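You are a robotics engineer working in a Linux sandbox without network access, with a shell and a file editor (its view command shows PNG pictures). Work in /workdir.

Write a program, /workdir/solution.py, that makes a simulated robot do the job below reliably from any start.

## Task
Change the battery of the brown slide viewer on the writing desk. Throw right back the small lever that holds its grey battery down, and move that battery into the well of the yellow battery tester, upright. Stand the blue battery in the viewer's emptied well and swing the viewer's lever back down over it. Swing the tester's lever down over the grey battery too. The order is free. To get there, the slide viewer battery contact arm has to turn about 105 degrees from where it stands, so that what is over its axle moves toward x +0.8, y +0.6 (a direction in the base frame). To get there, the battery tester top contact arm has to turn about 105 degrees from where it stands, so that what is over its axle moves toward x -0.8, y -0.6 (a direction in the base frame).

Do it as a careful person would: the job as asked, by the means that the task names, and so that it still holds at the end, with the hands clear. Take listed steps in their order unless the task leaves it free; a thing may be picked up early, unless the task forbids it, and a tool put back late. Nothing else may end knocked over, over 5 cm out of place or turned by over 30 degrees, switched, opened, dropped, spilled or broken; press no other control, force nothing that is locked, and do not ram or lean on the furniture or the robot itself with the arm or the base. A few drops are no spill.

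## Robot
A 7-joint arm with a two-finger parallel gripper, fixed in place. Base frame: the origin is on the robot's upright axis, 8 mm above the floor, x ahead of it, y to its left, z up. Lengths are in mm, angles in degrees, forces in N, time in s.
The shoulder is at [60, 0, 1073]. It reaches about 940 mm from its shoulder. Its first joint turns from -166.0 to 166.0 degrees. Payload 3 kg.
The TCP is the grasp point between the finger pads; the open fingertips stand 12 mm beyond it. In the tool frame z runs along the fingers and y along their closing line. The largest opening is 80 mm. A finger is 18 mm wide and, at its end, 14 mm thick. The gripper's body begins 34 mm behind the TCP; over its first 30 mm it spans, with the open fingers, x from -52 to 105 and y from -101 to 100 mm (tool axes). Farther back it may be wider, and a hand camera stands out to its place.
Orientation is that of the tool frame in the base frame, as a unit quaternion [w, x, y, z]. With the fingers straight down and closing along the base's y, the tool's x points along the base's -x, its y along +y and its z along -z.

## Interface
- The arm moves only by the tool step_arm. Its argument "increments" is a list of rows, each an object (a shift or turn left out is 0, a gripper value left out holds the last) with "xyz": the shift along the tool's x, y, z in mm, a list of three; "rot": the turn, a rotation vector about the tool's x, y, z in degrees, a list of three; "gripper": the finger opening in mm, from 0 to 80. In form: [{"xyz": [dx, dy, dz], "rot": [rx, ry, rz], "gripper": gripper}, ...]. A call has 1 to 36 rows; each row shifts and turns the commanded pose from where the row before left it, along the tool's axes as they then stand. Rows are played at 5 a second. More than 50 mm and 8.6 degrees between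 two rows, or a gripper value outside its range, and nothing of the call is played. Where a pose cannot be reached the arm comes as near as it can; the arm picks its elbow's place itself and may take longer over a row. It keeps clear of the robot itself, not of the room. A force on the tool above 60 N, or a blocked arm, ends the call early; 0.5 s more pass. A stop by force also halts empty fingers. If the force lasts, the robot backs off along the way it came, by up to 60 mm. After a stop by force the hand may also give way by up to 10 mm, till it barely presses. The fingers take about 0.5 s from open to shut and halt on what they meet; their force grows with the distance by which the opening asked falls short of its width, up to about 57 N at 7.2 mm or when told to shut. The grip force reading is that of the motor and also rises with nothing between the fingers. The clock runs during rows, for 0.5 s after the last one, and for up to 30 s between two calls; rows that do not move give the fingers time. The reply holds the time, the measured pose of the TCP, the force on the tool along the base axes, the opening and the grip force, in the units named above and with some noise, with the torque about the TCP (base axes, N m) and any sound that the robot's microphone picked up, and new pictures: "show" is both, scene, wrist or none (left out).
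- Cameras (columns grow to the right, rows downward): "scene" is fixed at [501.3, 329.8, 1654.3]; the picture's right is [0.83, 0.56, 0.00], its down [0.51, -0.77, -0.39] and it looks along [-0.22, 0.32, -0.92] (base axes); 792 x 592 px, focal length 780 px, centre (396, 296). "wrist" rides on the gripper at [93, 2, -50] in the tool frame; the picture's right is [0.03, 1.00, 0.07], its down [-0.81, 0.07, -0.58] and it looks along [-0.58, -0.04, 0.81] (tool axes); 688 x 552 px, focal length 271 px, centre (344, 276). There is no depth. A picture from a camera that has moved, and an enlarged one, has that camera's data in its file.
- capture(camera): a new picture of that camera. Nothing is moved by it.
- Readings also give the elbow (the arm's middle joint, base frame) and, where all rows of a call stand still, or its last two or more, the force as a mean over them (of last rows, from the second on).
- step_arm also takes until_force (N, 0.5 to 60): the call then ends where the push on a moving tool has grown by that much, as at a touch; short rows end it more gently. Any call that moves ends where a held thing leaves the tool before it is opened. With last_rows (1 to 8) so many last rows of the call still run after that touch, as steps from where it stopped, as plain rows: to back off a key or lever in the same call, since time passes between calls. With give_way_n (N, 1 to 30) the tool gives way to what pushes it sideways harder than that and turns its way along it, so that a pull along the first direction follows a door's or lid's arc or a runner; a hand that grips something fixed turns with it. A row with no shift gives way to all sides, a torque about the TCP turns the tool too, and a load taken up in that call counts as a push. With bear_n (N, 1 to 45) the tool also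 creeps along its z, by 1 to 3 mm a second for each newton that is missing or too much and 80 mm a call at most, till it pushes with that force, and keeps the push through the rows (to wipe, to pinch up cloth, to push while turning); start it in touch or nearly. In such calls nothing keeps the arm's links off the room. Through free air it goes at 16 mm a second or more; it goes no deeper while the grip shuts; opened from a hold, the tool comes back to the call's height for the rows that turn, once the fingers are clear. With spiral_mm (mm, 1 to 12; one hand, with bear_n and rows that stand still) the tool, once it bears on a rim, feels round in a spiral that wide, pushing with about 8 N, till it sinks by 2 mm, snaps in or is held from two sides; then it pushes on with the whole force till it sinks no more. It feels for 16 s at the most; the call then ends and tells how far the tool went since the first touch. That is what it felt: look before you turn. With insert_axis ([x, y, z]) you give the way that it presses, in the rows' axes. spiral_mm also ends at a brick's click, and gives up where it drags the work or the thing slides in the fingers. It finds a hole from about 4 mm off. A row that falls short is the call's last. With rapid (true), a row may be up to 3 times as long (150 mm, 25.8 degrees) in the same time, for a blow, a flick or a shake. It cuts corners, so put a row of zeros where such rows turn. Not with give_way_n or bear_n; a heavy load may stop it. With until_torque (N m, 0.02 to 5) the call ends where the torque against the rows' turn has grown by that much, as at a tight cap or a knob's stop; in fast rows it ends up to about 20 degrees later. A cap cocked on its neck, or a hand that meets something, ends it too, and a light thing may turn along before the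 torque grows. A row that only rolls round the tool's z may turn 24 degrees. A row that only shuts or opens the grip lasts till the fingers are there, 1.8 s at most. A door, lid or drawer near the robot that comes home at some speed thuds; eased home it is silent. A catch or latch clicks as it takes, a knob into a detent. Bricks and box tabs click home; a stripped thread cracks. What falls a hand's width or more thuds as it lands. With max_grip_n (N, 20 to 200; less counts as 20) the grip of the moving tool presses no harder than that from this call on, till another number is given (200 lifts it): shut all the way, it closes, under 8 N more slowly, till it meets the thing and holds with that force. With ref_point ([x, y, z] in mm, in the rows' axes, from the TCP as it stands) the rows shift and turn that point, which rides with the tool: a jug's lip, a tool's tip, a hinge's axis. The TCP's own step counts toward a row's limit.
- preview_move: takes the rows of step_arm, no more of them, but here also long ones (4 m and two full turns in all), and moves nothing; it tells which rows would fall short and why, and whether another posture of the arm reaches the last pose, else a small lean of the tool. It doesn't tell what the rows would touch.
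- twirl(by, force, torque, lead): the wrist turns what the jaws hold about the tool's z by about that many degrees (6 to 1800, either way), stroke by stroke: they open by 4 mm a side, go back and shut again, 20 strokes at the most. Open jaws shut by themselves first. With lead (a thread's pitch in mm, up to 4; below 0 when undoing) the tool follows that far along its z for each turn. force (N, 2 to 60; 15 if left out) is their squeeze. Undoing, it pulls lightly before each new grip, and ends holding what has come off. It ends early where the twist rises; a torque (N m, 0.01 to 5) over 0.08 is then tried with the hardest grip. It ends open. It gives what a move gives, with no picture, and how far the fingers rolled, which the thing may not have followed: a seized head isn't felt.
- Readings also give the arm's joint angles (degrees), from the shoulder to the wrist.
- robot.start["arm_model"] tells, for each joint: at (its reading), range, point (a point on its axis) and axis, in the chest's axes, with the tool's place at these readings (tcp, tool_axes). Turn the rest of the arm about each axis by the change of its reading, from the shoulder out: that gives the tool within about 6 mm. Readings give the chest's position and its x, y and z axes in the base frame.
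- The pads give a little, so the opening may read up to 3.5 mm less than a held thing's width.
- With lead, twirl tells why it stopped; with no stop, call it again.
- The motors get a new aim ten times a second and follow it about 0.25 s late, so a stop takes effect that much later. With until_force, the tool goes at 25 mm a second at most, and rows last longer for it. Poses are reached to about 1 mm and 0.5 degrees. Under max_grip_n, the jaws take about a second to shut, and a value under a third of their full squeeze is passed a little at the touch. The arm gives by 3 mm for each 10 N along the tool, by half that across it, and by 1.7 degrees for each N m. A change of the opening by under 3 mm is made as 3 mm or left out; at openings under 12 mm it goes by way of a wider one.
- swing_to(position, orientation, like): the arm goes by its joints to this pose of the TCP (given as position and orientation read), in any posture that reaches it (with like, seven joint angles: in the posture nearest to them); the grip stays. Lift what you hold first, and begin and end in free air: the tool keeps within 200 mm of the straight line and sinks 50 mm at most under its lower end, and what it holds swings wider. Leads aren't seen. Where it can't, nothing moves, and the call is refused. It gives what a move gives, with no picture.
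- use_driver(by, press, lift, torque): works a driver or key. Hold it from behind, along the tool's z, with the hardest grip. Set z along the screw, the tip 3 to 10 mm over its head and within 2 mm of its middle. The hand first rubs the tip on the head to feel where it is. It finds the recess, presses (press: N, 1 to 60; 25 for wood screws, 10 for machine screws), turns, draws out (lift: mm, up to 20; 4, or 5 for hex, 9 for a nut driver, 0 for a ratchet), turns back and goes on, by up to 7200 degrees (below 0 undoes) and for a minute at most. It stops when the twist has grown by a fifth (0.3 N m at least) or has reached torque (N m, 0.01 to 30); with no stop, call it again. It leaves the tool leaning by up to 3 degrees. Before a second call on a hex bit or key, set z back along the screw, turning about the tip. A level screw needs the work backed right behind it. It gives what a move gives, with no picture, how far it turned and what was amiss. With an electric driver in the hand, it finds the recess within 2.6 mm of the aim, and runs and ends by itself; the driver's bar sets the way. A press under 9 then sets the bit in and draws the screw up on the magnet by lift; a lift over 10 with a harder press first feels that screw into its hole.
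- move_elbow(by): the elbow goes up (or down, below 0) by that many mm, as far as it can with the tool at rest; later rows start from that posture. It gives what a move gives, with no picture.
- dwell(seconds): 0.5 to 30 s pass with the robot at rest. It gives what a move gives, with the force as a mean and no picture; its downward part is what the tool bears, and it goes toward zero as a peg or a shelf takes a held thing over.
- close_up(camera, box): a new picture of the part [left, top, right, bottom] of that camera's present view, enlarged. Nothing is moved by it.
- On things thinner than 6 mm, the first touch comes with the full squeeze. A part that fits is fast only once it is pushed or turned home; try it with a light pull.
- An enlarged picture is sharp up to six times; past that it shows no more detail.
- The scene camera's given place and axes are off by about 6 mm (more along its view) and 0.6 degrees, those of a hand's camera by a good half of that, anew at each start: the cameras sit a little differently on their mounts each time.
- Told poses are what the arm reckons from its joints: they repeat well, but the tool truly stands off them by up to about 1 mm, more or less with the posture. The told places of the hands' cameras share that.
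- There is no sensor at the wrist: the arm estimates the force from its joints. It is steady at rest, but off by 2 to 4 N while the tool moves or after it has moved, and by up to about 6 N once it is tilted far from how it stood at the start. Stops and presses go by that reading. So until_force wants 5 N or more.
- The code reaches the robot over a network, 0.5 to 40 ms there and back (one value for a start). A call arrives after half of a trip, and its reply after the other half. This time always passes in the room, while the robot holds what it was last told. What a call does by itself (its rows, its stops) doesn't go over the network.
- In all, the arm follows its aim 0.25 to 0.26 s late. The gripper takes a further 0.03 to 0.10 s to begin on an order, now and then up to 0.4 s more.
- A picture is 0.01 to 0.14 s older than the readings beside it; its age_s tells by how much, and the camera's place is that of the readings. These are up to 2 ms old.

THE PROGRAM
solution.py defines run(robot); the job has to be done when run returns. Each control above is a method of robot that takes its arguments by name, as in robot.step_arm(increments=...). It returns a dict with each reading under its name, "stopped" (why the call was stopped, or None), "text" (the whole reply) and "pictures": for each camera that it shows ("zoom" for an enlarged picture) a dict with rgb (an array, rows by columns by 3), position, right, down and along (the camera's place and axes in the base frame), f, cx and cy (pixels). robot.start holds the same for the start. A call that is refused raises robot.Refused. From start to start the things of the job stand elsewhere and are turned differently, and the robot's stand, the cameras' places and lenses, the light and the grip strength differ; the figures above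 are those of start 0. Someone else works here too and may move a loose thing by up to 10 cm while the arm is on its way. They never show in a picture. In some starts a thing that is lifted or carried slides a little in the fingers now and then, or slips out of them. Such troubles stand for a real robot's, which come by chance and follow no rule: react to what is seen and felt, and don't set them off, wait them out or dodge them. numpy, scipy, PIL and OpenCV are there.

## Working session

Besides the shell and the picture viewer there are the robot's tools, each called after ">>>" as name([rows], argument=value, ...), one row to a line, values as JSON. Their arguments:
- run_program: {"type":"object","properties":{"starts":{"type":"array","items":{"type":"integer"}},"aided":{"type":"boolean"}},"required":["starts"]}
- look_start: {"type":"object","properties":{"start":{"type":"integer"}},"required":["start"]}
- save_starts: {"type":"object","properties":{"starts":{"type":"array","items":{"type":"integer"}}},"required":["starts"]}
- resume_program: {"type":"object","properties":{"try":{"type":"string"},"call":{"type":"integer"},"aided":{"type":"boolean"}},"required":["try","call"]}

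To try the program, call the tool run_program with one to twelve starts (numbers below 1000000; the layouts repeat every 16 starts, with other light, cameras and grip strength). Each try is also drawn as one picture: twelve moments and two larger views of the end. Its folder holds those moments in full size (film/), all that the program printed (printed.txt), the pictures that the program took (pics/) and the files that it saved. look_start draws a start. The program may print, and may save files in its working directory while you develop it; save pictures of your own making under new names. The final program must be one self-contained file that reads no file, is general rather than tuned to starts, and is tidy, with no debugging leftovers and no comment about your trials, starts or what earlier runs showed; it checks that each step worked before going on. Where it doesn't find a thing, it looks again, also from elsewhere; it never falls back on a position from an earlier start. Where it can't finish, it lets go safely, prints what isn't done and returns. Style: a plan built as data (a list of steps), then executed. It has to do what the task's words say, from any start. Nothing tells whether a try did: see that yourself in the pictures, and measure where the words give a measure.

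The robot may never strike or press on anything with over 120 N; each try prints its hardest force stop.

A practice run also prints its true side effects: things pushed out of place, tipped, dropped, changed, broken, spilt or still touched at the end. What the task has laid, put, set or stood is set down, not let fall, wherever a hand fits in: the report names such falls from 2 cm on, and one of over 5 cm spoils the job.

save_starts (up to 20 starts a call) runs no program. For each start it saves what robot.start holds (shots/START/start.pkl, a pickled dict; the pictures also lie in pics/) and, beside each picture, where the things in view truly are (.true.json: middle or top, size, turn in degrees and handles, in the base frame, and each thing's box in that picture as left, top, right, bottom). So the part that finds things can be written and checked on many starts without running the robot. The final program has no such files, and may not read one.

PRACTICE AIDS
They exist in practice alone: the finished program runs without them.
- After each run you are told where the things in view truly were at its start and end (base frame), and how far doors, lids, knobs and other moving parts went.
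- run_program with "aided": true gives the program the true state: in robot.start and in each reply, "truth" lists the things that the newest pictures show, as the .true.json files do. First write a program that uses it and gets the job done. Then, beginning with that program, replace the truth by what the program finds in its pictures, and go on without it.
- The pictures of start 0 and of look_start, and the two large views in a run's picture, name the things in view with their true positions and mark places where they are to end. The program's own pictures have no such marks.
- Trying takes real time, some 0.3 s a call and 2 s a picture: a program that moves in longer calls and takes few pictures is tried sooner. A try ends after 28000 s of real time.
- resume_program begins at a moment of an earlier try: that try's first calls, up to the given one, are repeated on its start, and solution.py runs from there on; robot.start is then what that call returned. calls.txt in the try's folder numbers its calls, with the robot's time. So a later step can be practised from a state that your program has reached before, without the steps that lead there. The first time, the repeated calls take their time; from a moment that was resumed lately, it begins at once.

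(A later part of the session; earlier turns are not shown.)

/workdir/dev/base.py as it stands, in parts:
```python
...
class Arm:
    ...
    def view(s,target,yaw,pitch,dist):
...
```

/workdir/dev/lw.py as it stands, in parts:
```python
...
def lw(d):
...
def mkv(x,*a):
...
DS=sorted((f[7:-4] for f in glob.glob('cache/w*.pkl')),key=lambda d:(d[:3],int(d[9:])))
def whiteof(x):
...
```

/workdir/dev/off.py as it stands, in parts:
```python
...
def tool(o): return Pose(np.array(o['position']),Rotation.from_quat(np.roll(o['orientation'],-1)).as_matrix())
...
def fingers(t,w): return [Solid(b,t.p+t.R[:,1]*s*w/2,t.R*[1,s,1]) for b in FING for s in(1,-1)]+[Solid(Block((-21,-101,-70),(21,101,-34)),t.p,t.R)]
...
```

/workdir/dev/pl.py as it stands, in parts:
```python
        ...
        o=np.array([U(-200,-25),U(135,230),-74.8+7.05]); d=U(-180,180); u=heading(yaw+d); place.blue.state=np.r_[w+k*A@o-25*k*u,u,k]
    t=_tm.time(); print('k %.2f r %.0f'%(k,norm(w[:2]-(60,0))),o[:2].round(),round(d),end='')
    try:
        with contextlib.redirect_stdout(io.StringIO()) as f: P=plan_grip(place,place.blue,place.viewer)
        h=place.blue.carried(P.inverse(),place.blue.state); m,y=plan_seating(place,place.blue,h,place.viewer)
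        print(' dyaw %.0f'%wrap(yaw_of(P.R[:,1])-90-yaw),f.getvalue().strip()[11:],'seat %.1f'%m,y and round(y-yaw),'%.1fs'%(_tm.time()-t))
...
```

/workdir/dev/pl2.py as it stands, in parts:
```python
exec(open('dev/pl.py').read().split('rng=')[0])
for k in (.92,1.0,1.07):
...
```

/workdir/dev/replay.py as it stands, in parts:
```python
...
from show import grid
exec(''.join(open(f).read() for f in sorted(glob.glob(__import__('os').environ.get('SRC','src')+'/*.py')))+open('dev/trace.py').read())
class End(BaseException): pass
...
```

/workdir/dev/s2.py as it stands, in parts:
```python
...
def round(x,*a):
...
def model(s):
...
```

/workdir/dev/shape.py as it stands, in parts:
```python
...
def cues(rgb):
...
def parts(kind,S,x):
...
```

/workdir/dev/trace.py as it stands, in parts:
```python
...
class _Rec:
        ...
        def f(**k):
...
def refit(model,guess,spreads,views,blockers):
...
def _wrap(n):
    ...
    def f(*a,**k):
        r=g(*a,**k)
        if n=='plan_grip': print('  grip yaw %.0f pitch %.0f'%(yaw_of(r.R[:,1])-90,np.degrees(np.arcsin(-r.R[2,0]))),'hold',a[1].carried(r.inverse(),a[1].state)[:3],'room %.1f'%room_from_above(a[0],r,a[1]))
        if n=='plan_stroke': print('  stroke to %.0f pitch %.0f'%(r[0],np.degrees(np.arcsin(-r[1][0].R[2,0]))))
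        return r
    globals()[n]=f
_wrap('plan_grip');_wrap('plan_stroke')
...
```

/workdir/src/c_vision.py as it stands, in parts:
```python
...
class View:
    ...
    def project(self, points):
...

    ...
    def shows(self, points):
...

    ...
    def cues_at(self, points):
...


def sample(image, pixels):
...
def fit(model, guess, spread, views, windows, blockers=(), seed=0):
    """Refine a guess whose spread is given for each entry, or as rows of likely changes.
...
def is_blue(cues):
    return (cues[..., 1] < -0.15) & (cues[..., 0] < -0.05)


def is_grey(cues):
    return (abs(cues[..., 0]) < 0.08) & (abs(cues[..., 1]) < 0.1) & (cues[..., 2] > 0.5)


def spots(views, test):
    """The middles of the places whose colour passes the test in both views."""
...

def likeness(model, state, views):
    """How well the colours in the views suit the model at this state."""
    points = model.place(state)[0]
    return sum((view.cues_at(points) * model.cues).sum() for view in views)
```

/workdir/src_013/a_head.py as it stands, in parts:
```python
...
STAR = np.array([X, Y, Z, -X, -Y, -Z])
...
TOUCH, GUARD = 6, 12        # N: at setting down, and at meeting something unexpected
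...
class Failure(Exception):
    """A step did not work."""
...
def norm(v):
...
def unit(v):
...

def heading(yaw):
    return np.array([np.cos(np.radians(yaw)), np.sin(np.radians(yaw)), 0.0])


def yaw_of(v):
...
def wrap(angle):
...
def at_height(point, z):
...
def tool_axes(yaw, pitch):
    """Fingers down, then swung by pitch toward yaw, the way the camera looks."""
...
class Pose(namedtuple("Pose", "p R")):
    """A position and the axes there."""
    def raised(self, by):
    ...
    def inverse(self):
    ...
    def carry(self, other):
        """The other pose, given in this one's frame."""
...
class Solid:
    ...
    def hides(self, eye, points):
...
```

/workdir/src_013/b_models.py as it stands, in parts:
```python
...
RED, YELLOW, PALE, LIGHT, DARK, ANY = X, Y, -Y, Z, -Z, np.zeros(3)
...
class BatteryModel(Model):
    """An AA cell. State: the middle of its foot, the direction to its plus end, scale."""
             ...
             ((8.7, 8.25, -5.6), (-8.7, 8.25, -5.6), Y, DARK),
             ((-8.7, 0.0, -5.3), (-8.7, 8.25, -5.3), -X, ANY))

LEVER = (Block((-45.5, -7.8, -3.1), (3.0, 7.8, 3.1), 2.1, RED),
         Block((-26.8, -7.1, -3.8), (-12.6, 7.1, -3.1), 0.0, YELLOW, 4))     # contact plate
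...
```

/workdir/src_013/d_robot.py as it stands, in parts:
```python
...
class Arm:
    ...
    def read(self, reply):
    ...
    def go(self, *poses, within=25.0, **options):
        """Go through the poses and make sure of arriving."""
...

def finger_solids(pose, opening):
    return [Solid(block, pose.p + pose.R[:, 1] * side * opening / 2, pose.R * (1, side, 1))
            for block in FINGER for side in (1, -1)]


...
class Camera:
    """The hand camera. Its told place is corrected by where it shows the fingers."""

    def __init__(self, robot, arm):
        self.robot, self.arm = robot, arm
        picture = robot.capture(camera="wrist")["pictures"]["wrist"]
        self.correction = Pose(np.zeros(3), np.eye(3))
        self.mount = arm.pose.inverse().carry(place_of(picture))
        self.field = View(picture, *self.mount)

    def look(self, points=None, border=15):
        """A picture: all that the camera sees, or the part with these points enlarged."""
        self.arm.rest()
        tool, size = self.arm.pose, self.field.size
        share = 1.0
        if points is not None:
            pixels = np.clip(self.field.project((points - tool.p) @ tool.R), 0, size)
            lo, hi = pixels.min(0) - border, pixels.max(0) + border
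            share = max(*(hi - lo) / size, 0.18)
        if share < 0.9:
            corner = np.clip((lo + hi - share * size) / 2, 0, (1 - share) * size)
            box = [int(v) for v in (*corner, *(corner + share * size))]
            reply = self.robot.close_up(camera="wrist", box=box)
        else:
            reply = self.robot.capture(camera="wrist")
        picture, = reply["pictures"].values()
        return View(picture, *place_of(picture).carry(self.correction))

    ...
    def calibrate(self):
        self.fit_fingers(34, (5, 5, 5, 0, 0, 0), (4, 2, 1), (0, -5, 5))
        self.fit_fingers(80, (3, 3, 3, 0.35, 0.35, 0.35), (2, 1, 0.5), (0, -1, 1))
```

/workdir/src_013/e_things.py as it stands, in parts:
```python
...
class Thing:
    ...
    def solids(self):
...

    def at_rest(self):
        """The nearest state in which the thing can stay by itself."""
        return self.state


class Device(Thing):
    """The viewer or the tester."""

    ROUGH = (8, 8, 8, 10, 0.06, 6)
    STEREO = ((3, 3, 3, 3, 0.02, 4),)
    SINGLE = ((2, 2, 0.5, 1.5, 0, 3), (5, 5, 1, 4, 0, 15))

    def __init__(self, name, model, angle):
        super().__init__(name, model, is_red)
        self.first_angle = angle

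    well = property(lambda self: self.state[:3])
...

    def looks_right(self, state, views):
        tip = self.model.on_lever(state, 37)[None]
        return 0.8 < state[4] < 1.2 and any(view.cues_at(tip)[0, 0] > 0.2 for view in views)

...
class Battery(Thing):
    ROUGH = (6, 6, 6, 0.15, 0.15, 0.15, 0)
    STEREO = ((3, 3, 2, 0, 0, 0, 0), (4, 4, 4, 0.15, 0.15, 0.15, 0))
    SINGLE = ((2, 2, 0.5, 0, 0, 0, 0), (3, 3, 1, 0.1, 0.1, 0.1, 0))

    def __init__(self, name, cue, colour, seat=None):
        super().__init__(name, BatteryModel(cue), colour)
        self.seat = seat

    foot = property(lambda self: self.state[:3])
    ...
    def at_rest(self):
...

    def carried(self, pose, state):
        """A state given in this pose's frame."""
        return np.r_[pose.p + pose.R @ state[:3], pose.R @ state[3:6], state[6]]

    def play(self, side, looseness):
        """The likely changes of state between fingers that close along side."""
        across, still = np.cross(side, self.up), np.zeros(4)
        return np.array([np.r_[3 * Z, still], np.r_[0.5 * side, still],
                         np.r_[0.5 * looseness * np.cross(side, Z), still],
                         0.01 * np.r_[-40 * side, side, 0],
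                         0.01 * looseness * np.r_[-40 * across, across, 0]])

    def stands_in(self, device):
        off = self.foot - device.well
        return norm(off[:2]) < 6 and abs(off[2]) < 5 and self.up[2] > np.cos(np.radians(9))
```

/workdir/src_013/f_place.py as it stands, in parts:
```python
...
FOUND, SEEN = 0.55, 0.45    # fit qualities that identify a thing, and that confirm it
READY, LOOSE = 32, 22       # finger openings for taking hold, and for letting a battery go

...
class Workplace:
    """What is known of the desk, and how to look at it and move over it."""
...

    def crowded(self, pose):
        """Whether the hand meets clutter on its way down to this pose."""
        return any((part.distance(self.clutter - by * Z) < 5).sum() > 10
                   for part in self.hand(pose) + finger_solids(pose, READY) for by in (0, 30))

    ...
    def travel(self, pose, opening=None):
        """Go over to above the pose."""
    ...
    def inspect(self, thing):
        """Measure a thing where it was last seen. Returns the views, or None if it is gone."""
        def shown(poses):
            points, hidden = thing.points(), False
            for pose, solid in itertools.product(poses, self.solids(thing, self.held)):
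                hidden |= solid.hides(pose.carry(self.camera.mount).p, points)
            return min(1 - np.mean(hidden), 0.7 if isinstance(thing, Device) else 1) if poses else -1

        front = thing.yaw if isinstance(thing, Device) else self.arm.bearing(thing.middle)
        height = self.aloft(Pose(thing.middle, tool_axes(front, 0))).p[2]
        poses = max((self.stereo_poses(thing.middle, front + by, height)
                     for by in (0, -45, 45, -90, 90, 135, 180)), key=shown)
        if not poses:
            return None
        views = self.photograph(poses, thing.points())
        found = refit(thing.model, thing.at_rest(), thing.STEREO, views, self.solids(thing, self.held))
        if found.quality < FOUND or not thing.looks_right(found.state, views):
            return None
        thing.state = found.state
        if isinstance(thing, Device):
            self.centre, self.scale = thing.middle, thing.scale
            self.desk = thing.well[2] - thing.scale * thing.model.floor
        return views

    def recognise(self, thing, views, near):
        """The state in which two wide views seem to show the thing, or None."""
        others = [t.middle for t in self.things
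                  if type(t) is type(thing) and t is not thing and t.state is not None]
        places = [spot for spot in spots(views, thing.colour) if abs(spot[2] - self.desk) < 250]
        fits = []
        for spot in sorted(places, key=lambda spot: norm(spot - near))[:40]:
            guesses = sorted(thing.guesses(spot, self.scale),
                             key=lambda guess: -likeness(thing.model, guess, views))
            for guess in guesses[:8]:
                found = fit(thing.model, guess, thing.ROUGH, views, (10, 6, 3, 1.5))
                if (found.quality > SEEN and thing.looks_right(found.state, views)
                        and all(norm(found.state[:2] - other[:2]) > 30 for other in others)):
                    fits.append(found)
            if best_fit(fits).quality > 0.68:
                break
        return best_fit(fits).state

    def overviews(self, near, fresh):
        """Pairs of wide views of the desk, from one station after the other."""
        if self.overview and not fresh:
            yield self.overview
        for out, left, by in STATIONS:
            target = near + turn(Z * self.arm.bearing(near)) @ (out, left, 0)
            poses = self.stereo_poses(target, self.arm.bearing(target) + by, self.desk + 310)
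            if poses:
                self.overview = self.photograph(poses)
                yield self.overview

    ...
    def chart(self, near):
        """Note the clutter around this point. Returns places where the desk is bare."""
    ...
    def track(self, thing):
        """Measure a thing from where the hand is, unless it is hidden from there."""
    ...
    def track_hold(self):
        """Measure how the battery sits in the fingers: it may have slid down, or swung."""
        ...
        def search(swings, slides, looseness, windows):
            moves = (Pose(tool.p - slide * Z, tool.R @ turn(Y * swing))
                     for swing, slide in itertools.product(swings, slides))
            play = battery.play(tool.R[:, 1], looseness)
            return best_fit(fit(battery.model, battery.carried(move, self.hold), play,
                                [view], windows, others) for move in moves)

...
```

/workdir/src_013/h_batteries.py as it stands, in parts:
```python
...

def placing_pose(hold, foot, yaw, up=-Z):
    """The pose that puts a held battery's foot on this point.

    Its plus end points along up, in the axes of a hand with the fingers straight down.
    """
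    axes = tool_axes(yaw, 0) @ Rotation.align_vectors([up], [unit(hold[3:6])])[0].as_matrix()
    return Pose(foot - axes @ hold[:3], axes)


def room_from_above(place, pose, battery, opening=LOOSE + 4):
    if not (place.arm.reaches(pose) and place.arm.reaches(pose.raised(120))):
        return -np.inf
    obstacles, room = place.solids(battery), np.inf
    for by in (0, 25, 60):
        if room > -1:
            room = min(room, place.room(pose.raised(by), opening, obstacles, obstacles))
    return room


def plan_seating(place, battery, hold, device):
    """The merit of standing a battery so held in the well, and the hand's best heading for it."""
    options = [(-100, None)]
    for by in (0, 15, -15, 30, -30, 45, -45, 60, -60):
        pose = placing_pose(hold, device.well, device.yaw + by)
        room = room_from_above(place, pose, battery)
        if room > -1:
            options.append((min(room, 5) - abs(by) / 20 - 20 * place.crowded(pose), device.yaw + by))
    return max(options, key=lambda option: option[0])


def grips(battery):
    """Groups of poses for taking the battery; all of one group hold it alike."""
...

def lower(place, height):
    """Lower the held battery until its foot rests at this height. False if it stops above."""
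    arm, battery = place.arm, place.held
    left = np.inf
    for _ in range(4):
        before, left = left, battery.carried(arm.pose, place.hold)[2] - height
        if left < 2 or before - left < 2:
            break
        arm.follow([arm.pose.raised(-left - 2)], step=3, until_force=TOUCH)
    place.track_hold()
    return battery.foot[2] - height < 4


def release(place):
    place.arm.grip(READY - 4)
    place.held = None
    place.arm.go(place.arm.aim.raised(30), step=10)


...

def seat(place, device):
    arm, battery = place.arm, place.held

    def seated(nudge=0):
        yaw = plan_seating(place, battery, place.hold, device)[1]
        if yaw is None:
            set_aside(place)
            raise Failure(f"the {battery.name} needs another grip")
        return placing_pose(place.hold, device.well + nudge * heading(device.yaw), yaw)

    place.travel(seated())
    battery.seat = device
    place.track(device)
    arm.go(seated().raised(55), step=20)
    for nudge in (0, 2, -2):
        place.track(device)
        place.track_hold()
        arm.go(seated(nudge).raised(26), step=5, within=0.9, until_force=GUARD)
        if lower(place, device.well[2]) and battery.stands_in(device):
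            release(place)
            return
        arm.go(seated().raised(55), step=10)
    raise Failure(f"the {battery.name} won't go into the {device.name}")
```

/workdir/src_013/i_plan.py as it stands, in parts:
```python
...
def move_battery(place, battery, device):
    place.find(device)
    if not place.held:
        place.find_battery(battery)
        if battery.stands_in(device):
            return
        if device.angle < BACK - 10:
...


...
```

```bash
cd /workdir && python - <<'E'
def sub(p,a,b):
    s=open(p).read(); assert s.count(a)==1,(p,a); open(p,'w').write(s.replace(a,b))
def cut(p,a,b,new):
    s=open(p).read(); i=s.index(a); j=s.index(b,i) if b else len(s); open(p,'w').write(s[:i]+new+s[j:])
p='src/c_vision.py'
sub(p,'> 0.36','> 0.33')
sub(p,'(cues[..., 1] < -0.15) & (cues[..., 0] < -0.05)','(cues[..., 0] < 0) & (cues[..., 1] < -0.07)')
sub(p,'(abs(cues[..., 0]) < 0.08) & (abs(cues[..., 1]) < 0.1) & (cues[..., 2] > 0.5)','(norm(cues[..., :2]) < 0.09) & (cues[..., 2] > 0.55)')
cut(p,'def likeness(',None,'')
p='src/d_robot.py'
sub(p,'"""The hand camera. Its told place is corrected by where it shows the fingers."""','"""The hand camera. Its told place and its colours are corrected by how it shows the fingers."""')
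sub(p,'        self.correction = Pose(np.zeros(3), np.eye(3))\n','        self.correction, self.white = Pose(np.zeros(3), np.eye(3)), np.ones(3)\n')
sub(p,'carry(self.correction))','carry(self.correction), self.white)')
sub(p,'''(2, 1, 0.5), (0, -1, 1))
''','''(2, 1, 0.5), (0, -1, 1))
        colours = sample(self.look().rgb, self.field.project(WHITE_SHANKS)) + 1.0
        white = np.where(colours.max(1) < 245, 1, 0.01) @ colours
        self.white = white / white.mean()

''')
sub('src/b_models.py','''-X, ANY))
''','''-X, ANY))
WHITE_SHANKS = np.array([(8, side * (55 + n), -15 - 3 * n) for side in (1, -1) for n in range(4)])
''')
p='src/e_things.py'
sub(p,'\n# -----','# -----')
sub(p,'''    def looks_right(self, state, views):
        tip''','''    def likeness(self, state, view):
        """How well the colours in the view suit the model's parts."""
        return 4 * (view.cues_at(self.model.place(state)[0]) * self.model.cues).sum(1).mean()

    def looks_right(self, state, views):
        tip''')
cut(p,'''    def looks_right(self, state, views):
        sleeve''','    def at_rest(self):\n        up','''    def likeness(self, state, view):
        """Whether the sleeve has its colour, stands out by it, and ends in a lighter band."""
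        up = unit(state[3:6])
        axes = state[6] * np.array([up, unit(np.cross(up, state[:3] - view.eye))])
        sleeve, band, beside = (
            view.cues_at(state[:3] + np.array(list(itertools.product(*patch))) @ axes)
            for patch in ((range(3, 25, 3), range(-5, 6, 2)), (range(39, 48, 2), range(-5, 6, 2)),
                          (range(3, 46, 6), (-13, 13))))
        lighter = np.clip(np.median(band[:, 2]) - np.median(sleeve[:, 2]), -0.15, 0.15)
        return self.colour(sleeve).mean() - self.colour(beside).mean() / 2 + 3 * lighter

    def looks_right(self, state, views):
        return any(self.likeness(state, view) > 0.75 for view in views)

''')
cut(p,'    def play(','    def stands_in','''    def play(self, pivot, looseness):
        """The likely changes of its state in a grip at this point."""
        shifts = np.diag([0.5 * looseness, 0.5 * looseness, 3, 0, 0, 0, 0])[:3]
        swings = [np.r_[np.cross(axis, self.foot - pivot), np.cross(axis, self.up), 0]
                  for axis in (X, Y, Z)]
        return np.vstack([shifts, 0.01 * looseness * np.array(swings)])

''')
p='src/f_place.py'
sub(p,'battery.play(tool.R[:, 1], looseness)','battery.play(tool.p, looseness)')
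cut(p,'    def recognise(','    def overviews','''    def recognise(self, thing, views, near):
        """The state in which two views seem to show the thing, or None."""
        others = [t.middle for t in self.things
                  if type(t) is type(thing) and t is not thing and t.state is not None]
        blockers = self.solids(thing, self.held)
        places = [spot for spot in spots(views, thing.colour)
                  if thing.HEIGHTS[0] < spot[2] - self.desk < thing.HEIGHTS[1]
                  and all(norm(spot - other) > thing.SIZE for other in others)]
        best, choice = -np.inf, None
        for spot in sorted(places, key=lambda spot: norm(spot - near))[:40]:
            guesses = sorted(thing.guesses(spot, self.scale),
                             key=lambda guess: -sum(thing.likeness(guess, view) for view in views))
            for guess in guesses[:8]:
                found = fit(thing.model, guess, thing.ROUGH, views, (10, 6, 3, 1.5), blockers)
                merit = found.quality - norm(spot - near) / 2000
                if found.quality > SEEN and merit > best and thing.looks_right(found.state, views):
                    best, choice = merit, found.state
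            if best > 0.65:
                break
        return choice

''')
p='src/e_things.py'
sub(p,'    ROUGH = (8, 8','    SIZE, HEIGHTS = 80, (-250, 250)\n    ROUGH = (8, 8')
sub(p,'    ROUGH = (6, 6','    SIZE, HEIGHTS = 25, (-15, 140)\n    ROUGH = (6, 6')
E
cat > dev/w4.py <<'E'
exec(open('dev/lw.py').read())
np.set_printoptions(precision=2)
def setup(d):
    V,first=lw(d)
    class R0:
        start=dec(first[0])
        def capture(s,**k): return dec(first[1])
    place=Workplace(R0()); T=first[0]['truth']; T=T['things'] if isinstance(T,dict) else T
    bs=sorted((x for x in T if x['name']=='battery'),key=lambda b:b['centre'][2]); b=np.array(bs[0]['centre']); K0={x['name']:x for x in T}
    k=(K0['slide viewer battery well']['top'][2]+8)/840; return V,place,b,k,K0,whiteof(V[0])
def settruth(place,K,k):
    for dev,n,l in((place.viewer,'slide viewer battery well','slide viewer battery contact arm'),(place.tester,'battery tester well','battery tester top contact arm')):
        dev.state=np.r_[K[n]['top'],K[n]['yaw']+90,k,K[l]['now']]
    place.scale=k; place.desk=place.viewer.well[2]-74.8*k
def pairs(V,wide=True):
    return [(a,b) for a,b in zip(V,V[1:]) if a['wide']==wide==b['wide'] and abs(norm(a['eye']-b['eye'])-110)<6 and norm(a['axes']-b['axes']).max()<.05]
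if sys.argv[1]=='blue':
  for d in DS[int(sys.argv[2])::2]:
    V,place,b,k,K0,w=setup(d); out=[]
    for a,c in pairs(V)[:10]:
        K=dict(K0,**a['K']); settruth(place,K,k); views=[mkv(a,w),mkv(c,w)]
        t=min(K['bs']+c['K']['bs']+[dict(centre=b+(0,0,99),tilt=-1)],key=lambda t:norm(b-t['centre'])); cen=np.array(t['centre'])
        P=cen+np.outer([-20,-10,0,10,20],Z)*(t['tilt']<45); vis=[np.mean(v.shows(P)&~np.any([s.hides(v.eye,P) for s in place.solids()],0)) for v in views]
        t0=_tm.time(); st=place.recognise(place.blue,views,place.viewer.middle)
        r='-' if st is None else ('OK' if norm(st[:3]+25*k*unit(st[3:6])-cen)<8 and (unit(st[3:6])[2]>.9)==(t['tilt']<45) else 'BAD%.0f'%norm(st[:3]+25*k*unit(st[3:6])-cen))+'(%.2f)'%max(place.blue.likeness(st,v) for v in views)
        out.append('%.1f:%s'%(min(vis),r))
    print(d[4:],*out,flush=True)
E
(python dev/w4.py blue 0 > /tmp/a1 & python dev/w4.py blue 1 > /tmp/a2; wait; cat /tmp/a1 /tmp/a2)
```

```text
start1 0.0:BAD650(1.00) 0.0:BAD582(0.81) 0.0:BAD397(0.75) 0.0:BAD580(0.82) 1.0:BAD8(1.39) 0.0:BAD836(0.98) 0.0:BAD623(1.12) 1.0:OK(1.37) 0.0:BAD583(0.83) 0.0:BAD396(0.76)
start3 0.4:BAD22(1.33) 0.2:- 1.0:OK(1.45)
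start5 0.2:- 0.2:- 1.0:OK(1.45)
start7 1.0:OK(1.26)
start9 0.0:- 0.0:- 1.0:OK(1.37)
start11 1.0:OK(1.28)
start16 0.6:OK(1.45) 1.0:OK(1.35)
start18 1.0:OK(1.33) 1.0:OK(1.37) 1.0:BAD16(1.41) 1.0:OK(1.45) 0.6:BAD708(0.89) 1.0:OK(1.28) 1.0:OK(1.28) 0.0:BAD495(0.95) 0.4:OK(1.45) 0.0:BAD695(0.81)
start20 1.0:OK(1.26) 1.0:OK(1.45)
start22 0.8:OK(1.33) 1.0:OK(1.08)
start24 1.0:OK(1.28) 0.6:OK(1.14) 1.0:OK(1.43) 1.0:OK(1.43)
start26 1.0:OK(1.45) 1.0:OK(1.43)
start2 1.0:OK(1.39)
start4 1.0:OK(1.39)
start6 1.0:OK(1.12) 1.0:OK(1.14)
start8 0.0:BAD588(0.83) 0.0:BAD608(0.91) 0.0:BAD615(1.00) 1.0:OK(1.39)
start10 1.0:OK(1.37)
start12 1.0:OK(1.26) 1.0:OK(1.28)
start17 0.0:BAD597(0.94) 0.0:- 1.0:OK(1.26) 0.0:BAD588(0.80) 1.0:BAD53(0.78) 0.0:- 0.0:BAD588(0.84) 1.0:OK(1.35) 0.0:- 0.2:BAD38(1.30)
start19 1.0:OK(1.14) 0.8:OK(1.30) 1.0:OK(1.43)
start21 0.2:BAD599(0.94) 0.0:BAD595(0.76) 0.4:- 0.0:- 1.0:OK(1.33) 0.0:BAD617(0.83) 0.0:BAD600(0.93) 1.0:OK(1.30) 0.8:OK(1.22)
start23 1.0:OK(1.28) 1.0:OK(1.27)
start25 0.0:- 0.0:- 1.0:OK(1.28) 1.0:OK(1.33)
start27 1.0:OK(1.26) 1.0:OK(1.28) 1.0:OK(1.28) 1.0:OK(1.28) 1.0:OK(1.08) 1.0:OK(1.24) 1.0:OK(1.37) 1.0:OK(1.39) 1.0:OK(1.37) 1.0:OK(1.41)
```

```bash
cd /workdir && cat > dev/pl3.py <<'E'
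exec(open('dev/w4.py').read())
np.set_printoptions(precision=1)
for d in ('013_start18','013_start20','013_start17'):
    V,place,b,k,K0,w=setup(d); settruth(place,K0,k); place.viewer.state[5]=110; print(d,k,place.camera.mount.p)
    place.grey.state=np.r_[place.viewer.well,Z,k]
    for G in list(grips(place.grey))[:8]:
        h=place.grey.carried(G[0].inverse(),place.grey.state)
        print(h[:3].round(),*[np.array([room_from_above(place,placing_pose(h,d.well,d.yaw+by),place.grey) for by in (-30,-15,0,15,30,45)]) for d in (place.viewer,place.tester)])
E
python dev/pl3.py x
```

```text
013_start18 0.9607142857142857 [ 87.   -0.3 -51.9]
[13.  0. 39.] [-0.9  0.5  1.3  0.5 -0.9 -3.4] [-0.9 -1.5 -7.4 -6.4 -0.9 -3.4]
[14.  0. 42.] [-0.9  3.4  4.2  3.4 -0.9 -3.4] [-0.9 -0.7 -6.3 -5.4 -0.9 -3.4]
[15.  0. 38.] [-1.2  3.3  3.3  3.3 -1.2 -3.5] [-1.2 -2.9 -8.5 -6.9 -1.2 -3.5]
[17.  0. 41.] [-1.2  3.3  6.3  3.3 -1.2 -3.5] [-1.2 -2.4 -7.8 -6.4 -1.2 -3.5]
[18.  0. 37.] [-3.2 -3.2 -3.1 -2.6 -1.4 -3.9] [-1.4 -4.8 -9.1 -7.1 -1.4 -3.9]
[19.  0. 40.] [-1.4 -0.2 -0.1  0.3 -1.4 -3.9] [-1.4 -3.7 -9.  -7.1 -1.4 -3.9]
[21.  0. 36.] [-10.7 -10.7 -10.7  -9.7  -1.7  -4.2] [ -1.7  -6.6 -10.7  -7.6  -1.7  -4.2]
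[22.  0. 38.] [-7.7 -7.7 -7.7 -7.  -1.7 -4.2] [-1.7 -5.8 -9.6 -7.3 -1.7 -4.2]
013_start20 0.9345238095238095 [ 93.8   5.9 -51. ]
[12.  0. 38.] [-0.8  1.5  2.2  1.5 -0.8 -3.6] [-18.9   1.5  -1.7  -3.5  -0.8  -3.6]
[13.  0. 41.] [-0.8  3.6  5.1  3.6 -0.8 -3.6] [-18.8   3.6  -0.7  -2.4  -0.8  -3.6]
[15.  0. 37.] [-1.1  2.   2.5  3.4 -1.1 -4. ] [-19.3   3.4  -3.   -4.3  -1.1  -4. ]
[16.  0. 40.] [-1.1  3.4  5.5  3.4 -1.1 -4. ] [-19.2   3.4  -2.3  -3.6  -1.1  -4. ]
[18.  0. 36.] [-6.2 -6.  -1.5 -1.  -1.3 -3.9] [-19.8   3.2  -4.   -4.8  -1.3  -3.9]
[19.  0. 39.] [-3.2 -3.1  0.7  1.2 -1.3 -3.9] [-19.7   3.2  -3.6  -4.6  -1.3  -3.9]
[20.  0. 35.] [-14.2 -14.   -6.9  -5.9  -1.5  -3.6] [-19.7   2.1  -5.8  -5.6  -1.5  -3.6]
[22.  0. 37.] [-11.2 -11.1  -5.3  -4.6  -1.5  -3.6] [-19.5   3.1  -4.7  -5.1  -1.5  -3.6]
013_start17 0.9345238095238095 [ 89.9  -3.3 -47.8]
[12.  0. 38.] [-0.8  1.5  2.2  1.5 -0.8 -3.6] [-0.8  1.5  2.2  1.5 -0.8 -3.6]
[13.  0. 41.] [-0.8  3.6  5.1  3.6 -0.8 -3.6] [-0.8  3.6  5.1  3.6 -0.8 -3.6]
[15.  0. 37.] [-1.1  0.1  1.   1.9 -1.1 -4. ] [-1.1  3.4  5.5  3.4 -1.1 -4. ]
[16.  0. 40.] [-1.1  3.1  3.9  3.4 -1.1 -4. ] [-1.1  3.4  7.8  3.4 -1.1 -4. ]
[18.  0. 36.] [-7.5 -7.5 -6.2 -4.7 -1.3 -3.9] [-1.3  3.2  7.6  3.2 -1.3 -3.9]
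[19.  0. 39.] [-4.5 -4.5 -3.5 -2.3 -1.3 -3.9] [-1.3  3.2  7.6  3.2 -1.3 -3.9]
[20.  0. 35.] [-15.  -15.  -12.2  -9.5  -1.5  -3.6] [-1.5  3.1  6.1  3.1 -1.5 -3.6]
[22.  0. 37.] [-12.  -12.  -10.5  -8.3  -1.5  -3.6] [-1.5  3.1  7.1  3.1 -1.5 -3.6]
```

```bash
cd /workdir && cat > dev/ed.py <<'E'
def sub(p,a,b):
    s=open(p).read(); assert s.count(a)==1,(p,a,s.count(a)); open(p,'w').write(s.replace(a,b))
def cut(p,a,b,new):
    s=open(p).read(); i=s.index(a); j=s.index(b,i) if b else len(s); open(p,'w').write(s[:i]+new+s[j:])
E
python - <<'E'
exec(open('dev/ed.py').read())
sub('src/a_head.py','def heading(','''def turn_onto(start, end):
    return Rotation.align_vectors([unit(end)], [unit(start)])[0].as_matrix()


def heading(''')
sub('src/d_robot.py','< 155','< 162')
p='src/e_things.py'
sub(p,'> 0.75 for view','> 0.95 for view')
sub(p,'''    def play(''','''    def pinched(self, tool):
        """Its state in the tool's frame once the pads have closed on its sides or on its ends."""
        hold = self.carried(tool.inverse(), self.state)
        up = hold[3:6] * (Y if abs(hold[4]) > 0.9 else X + Z)
        hold = self.carried(Pose(np.zeros(3), turn_onto(hold[3:6], up)), hold)
        hold[1] = -hold[4] * norm(self.middle - self.foot)
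        return hold

    def play(''')
p='src/f_place.py'
sub(p,'32, 22       # finger openings for taking hold, and for letting a battery go','32, 20       # finger openings for taking hold, and for letting go in a well')
sub(p,'''        found = refit(thing.model, thing.at_rest(), thing.STEREO, views, self.solids(thing, self.held))
        if found.quality < FOUND or not thing.looks_right(found.state, views):
            return None
        thing.state = found.state
        if isinstance(thing, Device):
            self.centre, self.scale = thing.middle, thing.scale
            self.desk = thing.well[2] - thing.scale * thing.model.floor
        return views
''','''        if (self.confirm(thing, thing.state, views)
                or self.confirm(thing, self.recognise(thing, views, thing.middle), views)):
            return views
        return None

    def confirm(self, thing, guess, views):
        """Whether close views bear the guess out. If so, the thing's state is noted."""
        if guess is None:
            return False
        blockers = self.solids(thing, self.held)
        found = refit(thing.model, thing.at_rest(guess), thing.STEREO, views, blockers)
        if found.quality < FOUND or not thing.looks_right(found.state, views):
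            return False
        thing.state = found.state
        if isinstance(thing, Device):
            self.centre, self.scale = thing.middle, thing.scale
            self.desk = thing.well[2] - thing.scale * thing.model.floor
        return True
''')
p='src/e_things.py'
sub(p,'''    def at_rest(self):
        """The nearest state in which the thing can stay by itself."""
        return self.state''','''    def at_rest(self, state):
        """The nearest state in which the thing can stay by itself."""
        return state''')
cut(p,'    def at_rest(self):\n','    def carried','''    def at_rest(self, state):
        leaning = unit(state[3:6])
        up = Z if leaning[2] > 0.8 else unit(at_height(leaning, 0))
        return np.r_[state[:3] + (leaning - up) * state[6] * BatteryModel.LENGTH / 2, up, state[6]]

''')
p='src/h_batteries.py'
sub(p,'Rotation.align_vectors([up], [unit(hold[3:6])])[0].as_matrix()','turn_onto(hold[3:6], up)')
sub(p,'opening=LOOSE + 4','opening')
sub(p,'        if room > -1:\n            room = min','        if room > -3:\n            room = min')
cut(p,'def plan_seating','def lower','''def plan_seating(place, battery, hold, device, least_room):
    """The merit of standing a battery so held in the well, and the hand's best heading for it."""
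    best, choice = -100, None
    for by in sorted(range(-54, 55, 6), key=abs):
        pose, merit = placing_pose(hold, device.well, device.yaw + by), -abs(by) / 30
        room = room_from_above(place, pose, battery, LOOSE) if merit > best else -np.inf
        if room > least_room:
            merit += min(room - 5, 0) - 20 * place.crowded(pose, LOOSE)
            if merit > best:
                best, choice = merit, device.yaw + by
    return best, choice


def grips(battery, front):
    """Groups of grips for the battery; all of one group end up holding it alike."""
    if battery.up[2] > 0.8:
        tilt = turn_onto(Z, battery.up)
        for pitch, depth in itertools.product((*range(18, 43, 4), *range(10, -31, -10)), (7, 4)):
            yield [Grip(Pose(battery.top - depth * battery.up, tilt @ tool_axes(front + by, pitch)),
                        READY, abs(by) / 60) for by in sorted(range(-180, 180, 6), key=abs)]
        return
    along = yaw_of(battery.up)
    for side, pitch in itertools.product((0, 180, 90, -90), (-46, -54, 0, -20, 10, 20)):
        for depth in (25,) if side % 180 else (9, 5, 25, 38):
            point = battery.top - depth * battery.scale * battery.up + 9.7 * Z
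            yield [Grip(Pose(point, tool_axes(along + side + skew, pitch)),
                        LOOSE + 6 + 0.45 * (side % 180 + abs(skew)), abs(skew) / 8)
                   for skew in ((0,) if side % 180 else range(-36, 37, 12))
                   if abs(skew) < 2.5 * min(depth, 50 - depth)]


def plan_grip(place, battery, device):
    """The best grip for taking the battery, if possible one that also suits the well."""
    front = battery.seat.yaw if battery.seat else place.arm.bearing(battery.foot)
    best, choice = -np.inf, None
    for group in grips(battery, front):
        hold = battery.pinched(group[0].pose)
        worth = plan_seating(place, battery, hold, device, -1)[0]
        worth -= norm(group[0].pose.p - battery.middle) / 3
        for grip in group:
            merit = worth - grip.drawback
            room = room_from_above(place, grip.pose, battery, grip.opening) if merit > best else 0
            if room > 0:
                merit += min(room - 10, 0) / 2 - 200 * place.crowded(grip.pose, grip.opening)
                if merit > best:
                    best, choice = merit, grip
    if choice is None:
        raise Failure(f"the hand can't get at the {battery.name}")
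    return choice


''')
sub(p,'def placing_pose','Grip = namedtuple("Grip", "pose opening drawback")\n\n\ndef placing_pose')
cut(p,'def release','def seat','''def release(place, opening):
    place.arm.grip(opening)
    place.held = None
    place.arm.go(place.arm.aim.raised(30), step=10)


def take(place, battery, grip):
    arm = place.arm
    offset = grip.pose.p - battery.top
    place.travel(grip.pose, opening=grip.opening)
    for height, options in ((35, {"step": 25}), (0, {"step": 5, "until_force": GUARD})):
        place.track(battery)
        arm.go(Pose(battery.top + offset, grip.pose.R).raised(height), within=1.5, **options)
    place.track(battery)
    ground, hold = battery.foot[2], battery.pinched(arm.pose)
    arm.grip(0)
    width = BatteryModel.LENGTH if abs(hold[4]) > 0.9 else 2 * BatteryModel.RADIUS
    if not -5 < arm.opening / battery.scale - width < 3:
        arm.grip(grip.opening)
        raise Failure(f"the fingers missed the {battery.name}")
    place.held, place.hold = battery, hold
    arm.go(arm.aim.raised(25), step=8)
    place.track_hold()
    if (hold[:3] - place.hold[:3]) @ hold[3:6] > 7 and lower(place, ground):
        release(place, grip.opening)
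        raise Failure(f"the {battery.name} slid in the fingers")
    battery.seat = None


def resting_poses(place, spot):
    """Poses that stand the held battery here, or lay it with its plus end toward the robot."""
    bearing, scale = place.arm.bearing(spot), place.held.scale
    for up, by in itertools.product(STAR[STAR @ place.hold[3:6] > 0.5], (0, 60, -30, 150, -90)):
        direction = tool_axes(bearing + by, 0) @ up
        if direction[2] > 0.5:
            yield placing_pose(place.hold, spot, bearing + by, up)
        elif direction @ heading(bearing) < -0.8:
            foot = spot + scale * (BatteryModel.RADIUS * Z - BatteryModel.LENGTH / 2 * direction)
            yield placing_pose(place.hold, foot, bearing + by, up)


def set_aside(place):
    """Put the held battery down on the bare desk, with as much room around it as can be."""
    arm, battery = place.arm, place.held
    origin = at_height(battery.middle, place.desk)
    bare = place.chart(origin)
    obstacles = np.vstack([place.clutter[::10], *(s.points for s in place.solids(battery))])

    def drawback(spot):
        return norm(spot - origin) / 4 - min(norm((obstacles - spot)[:, :2]).min(), 130)

    poses = (pose for spot in sorted(bare, key=drawback)
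             for pose in resting_poses(place, at_height(spot, place.desk)))
    opening = arm.opening + 12
    for pose in poses:
        if room_from_above(place, pose, battery, opening) > -1 and not place.crowded(pose, opening):
            ground = battery.carried(pose, place.hold)[2]
            place.travel(pose)
            battery.seat = None
            arm.go(pose.raised(25), step=20, within=1.5)
            place.track_hold()
            if lower(place, ground):
                return release(place, opening)
            break
    raise Failure(f"there is no place to put the {battery.name} down")


''')
sub(p,'place.hold, device)[1]','place.hold, device, -3)[1]')
sub(p,'            release(place)\n','            release(place, LOOSE)\n')
sub('src/i_plan.py','    release(place)\n','    release(place, arm.opening + 12)\n')
sub('src/i_plan.py','''    if not place.held:
        place.arm.grip(READY)''','''    if not place.held and place.arm.opening < LOOSE - 1:
        place.arm.grip(READY)''')
sub('src/f_place.py','def crowded(self, pose):','def crowded(self, pose, opening):')
sub('src/f_place.py','finger_solids(pose, READY)','finger_solids(pose, opening)')
cut('dev/trace.py',"        if n=='plan_grip'","        if n=='plan_stroke'","""        if n=='plan_grip':
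            P=r.pose; h=a[1].pinched(P); se=plan_seating(a[0],a[1],h,a[2],-1)
            print('  grip yaw %.0f pitch %.0f open %.0f'%(yaw_of(P.R[:,1])-90,np.degrees(np.arcsin(-P.R[2,0])),r.opening),'hold',h[:3],'room %.1f'%room_from_above(a[0],P,a[1],r.opening),'crowded'*a[0].crowded(P,r.opening),'seat %.1f'%se[0],se[1] and round(se[1]-a[2].yaw))
""")
cut('dev/pl.py',"        h=place.blue","    except","        print(' dyaw %.0f'%wrap(yaw_of(P.pose.R[:,1])-90-yaw),f.getvalue().strip()[12:],'%.1fs'%(_tm.time()-t))\n")
sub('dev/pl.py',"norm(w[:2]-(60,0))","norm(place.blue.middle[:2]-(60,0))")
E
(python dev/pl.py ly 2 20 > /tmp/a1 & python dev/pl.py ly 1 24 > /tmp/a2; wait; cat /tmp/a2 /tmp/a1)
```

```text
k 1.00 r 620 [-128.  187.] -170 dyaw -170 1 pitch -46 open 26 hold [24.5  0.  39.4] room 1.3  seat -2.5 30 1.8s
k 1.04 r 633 [-129.  154.] -86 dyaw -86  pitch 10 open 26 hold [27.6 -0.   5. ] room 3.1  seat -100.0 None 2.0s
k 1.04 r 611 [-152.  150.] 169 dyaw 169 0 pitch -46 open 26 hold [25.8  0.  40.6] room 1.6  seat -1.4 30 1.7s
k 1.00 r 695 [-107.  179.] -158 dyaw -68  pitch 0 open 66 hold [-0.  25.2  9.7] room 4.3  seat -100.0 None 2.0s
k 1.02 r 749 [-68. 149.] 115 dyaw 127 0 pitch -46 open 31 hold [25.2 -0.  40.1] room 1.4  seat -1.9 30 1.7s
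k 1.03 r 723 [-49. 218.] -10 dyaw -10 pitch 0 open 26 hold [26.  -0.   9.7] room 4.5  seat -100.0 None 1.9s
k 0.96 r 733 [-88. 211.] 167 dyaw 167 2 pitch -46 open 26 hold [23.4  0.  38.1] room 1.0  seat -3.6 30 1.6s
k 0.94 r 821 [-39. 214.] 139 dyaw 163 6 pitch -46 open 37 hold [ 9.6 -0.  23.9] room 0.9  seat -100.0 None 1.5s
k 1.03 r 699 [-171.  171.] -66 dyaw -66  pitch 0 open 26 hold [25.9 -0.   9.7] room 4.4  seat -100.0 None 1.9s
k 1.03 r 745 [-89. 171.] 81 dyaw -111  pitch 0 open 31 hold [-26.1   0.    9.7] room 4.5  seat -100.0 None 1.8s
k 1.02 r 707 [-166.  230.] -92 dyaw -80  pitch -20 open 31 hold [40.3 -0.  25. ] room 2.0  seat -7.6 54 1.7s
k 0.96 r 654 [-126.  198.] -16 dyaw 74 3 pitch 0 open 66 hold [ 0.  24.2  9.7] room 4.0  seat -100.0 None 2.1s
k 1.01 r 681 [-164.  162.] -67 dyaw -67  pitch 0 open 26 hold [25.7  0.   9.7] room 4.3  seat -100.0 None 1.9s
k 0.97 r 798 [-39. 201.] 0 dyaw -90  pitch -20 open 66 hold [ -3.3 -24.4   9.1] room 1.7  seat -100.0 None 1.7s
k 0.93 r 739 [-65. 185.] -126 dyaw 144 2 pitch -46 open 66 hold [ -7.  -23.4   6.7] room 0.8  seat -100.0 None 1.8s
k 1.07 r 623 [-131.  157.] 123 dyaw 123 8 pitch -46 open 26 hold [26.8 -0.  41.7] room 1.8  seat -1.0 30 1.5s
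k 0.98 r 755 [-35. 154.] 176 FAIL
k 1.04 r 754 [-114.  227.] -77 dyaw -77  pitch -20 open 26 hold [41.   0.  25.2] room 2.2  seat -7.4 54 1.5s
k 1.04 r 619 [-154.  216.] 38 dyaw 38 pitch 0 open 26 hold [26.3 -0.   9.7] room 4.5  seat -100.0 None 1.9s
k 1.05 r 647 [-117.  147.] -100 dyaw 80 9 pitch -46 open 26 hold [-25.4  -0.  -12.4] room 1.6  seat -100.0 None 1.8s
k 1.01 r 705 [-150.  209.] -90 dyaw -78  pitch -20 open 31 hold [39.7 -0.  24.8] room 0.8  seat -7.7 54 1.6s
k 0.93 r 648 [-167.  199.] 25 dyaw -65 pitch 0 open 66 hold [ -0.  -23.4   9.7] room 3.8  seat -100.0 None 2.0s
k 0.95 r 596 [-177.  139.] -117 dyaw -27 pitch 0 open 66 hold [-0.  23.8  9.7] room 3.9  seat -100.0 None 1.9s
k 0.95 r 731 [-52. 224.] -172 dyaw 176 0 pitch -46 open 31 hold [22.9  0.  37.7] room 0.9  seat -3.9 30 1.6s
k 0.96 r 696 [-190.  161.] 57 dyaw -33 pitch 0 open 66 hold [  0.  -24.2   9.7] room 4.0  seat -100.0 None 2.0s
k 1.01 r 706 [-80. 172.] -113 dyaw -89  pitch 0 open 37 hold [25.6 -0.   9.7] room 4.3  seat -100.0 None 1.9s
k 0.98 r 734 [-79. 145.] -142 FAIL
k 0.95 r 721 [-96. 217.] -22 dyaw -22 pitch 10 open 26 hold [25.4 -0.   5.4] room 2.5  seat -100.0 None 2.1s
k 1.06 r 669 [-162.  145.] -166 dyaw -166 2 pitch -46 open 26 hold [26.5 -0.  41.4] room 1.7  seat -1.0 30 1.6s
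k 1.03 r 753 [-66. 174.] -109 dyaw -85  pitch 0 open 37 hold [26.1 -0.   9.7] room 4.5  seat -100.0 None 1.7s
k 0.95 r 736 [-121.  181.] 43 dyaw -47  pitch 0 open 66 hold [  0.  -23.8   9.7] room 3.9  seat -100.0 None 1.9s
k 1.00 r 690 [-160.  200.] 20 dyaw -70  pitch 0 open 66 hold [  0.  -25.2   9.7] room 4.3  seat -100.0 None 2.2s
k 0.93 r 758 [-55. 145.] -159 FAIL
k 1.08 r 636 [-199.  149.] -104 dyaw -14 pitch 0 open 66 hold [ 0.  27.1  9.7] room 4.8  seat -100.0 None 2.0s
k 0.99 r 696 [-163.  188.] 97 dyaw 97 7 pitch 0 open 26 hold [25.1 -0.   9.7] room 4.2  seat -100.0 None 1.8s
k 0.93 r 646 [-191.  228.] 41 dyaw 41 pitch 0 open 26 hold [23.5  0.   9.7] room 3.8  seat -100.0 None 2.1s
k 0.93 r 744 [-104.  210.] -34 dyaw -34 itch 0 open 26 hold [23.6 -0.   9.7] room 3.8  seat -100.0 None 1.9s
k 1.08 r 751 [-166.  187.] -76 dyaw 14 pitch 20 open 66 hold [ 3.3 27.1  9.1] room 2.4  seat -100.0 None 1.8s
k 0.94 r 762 [-57. 146.] 168 FAIL
k 1.07 r 751 [-97. 195.] 69 dyaw 159 4 pitch -46 open 66 hold [-7.  26.9  6.7] room 1.8  seat -100.0 None 1.6s
k 1.06 r 744 [-71. 227.] -84 dyaw 96 7 pitch 0 open 26 hold [-26.9   0.    9.7] room 4.7  seat -100.0 None 1.7s
k 0.96 r 697 [-81. 182.] 149 dyaw 149 6 pitch -46 open 26 hold [23.3 -0.  38.1] room 1.0  seat -3.6 30 1.5s
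k 1.04 r 650 [-198.  210.] 82 dyaw 82 6 pitch 0 open 26 hold [26.3  0.   9.7] room 4.5  seat -100.0 None 1.8s
k 1.07 r 763 [-78. 162.] -5 dyaw 139 7 pitch -46 open 42 hold [-25.7  -0.  -12.6] room 1.7  seat -100.0 None 1.8s
```

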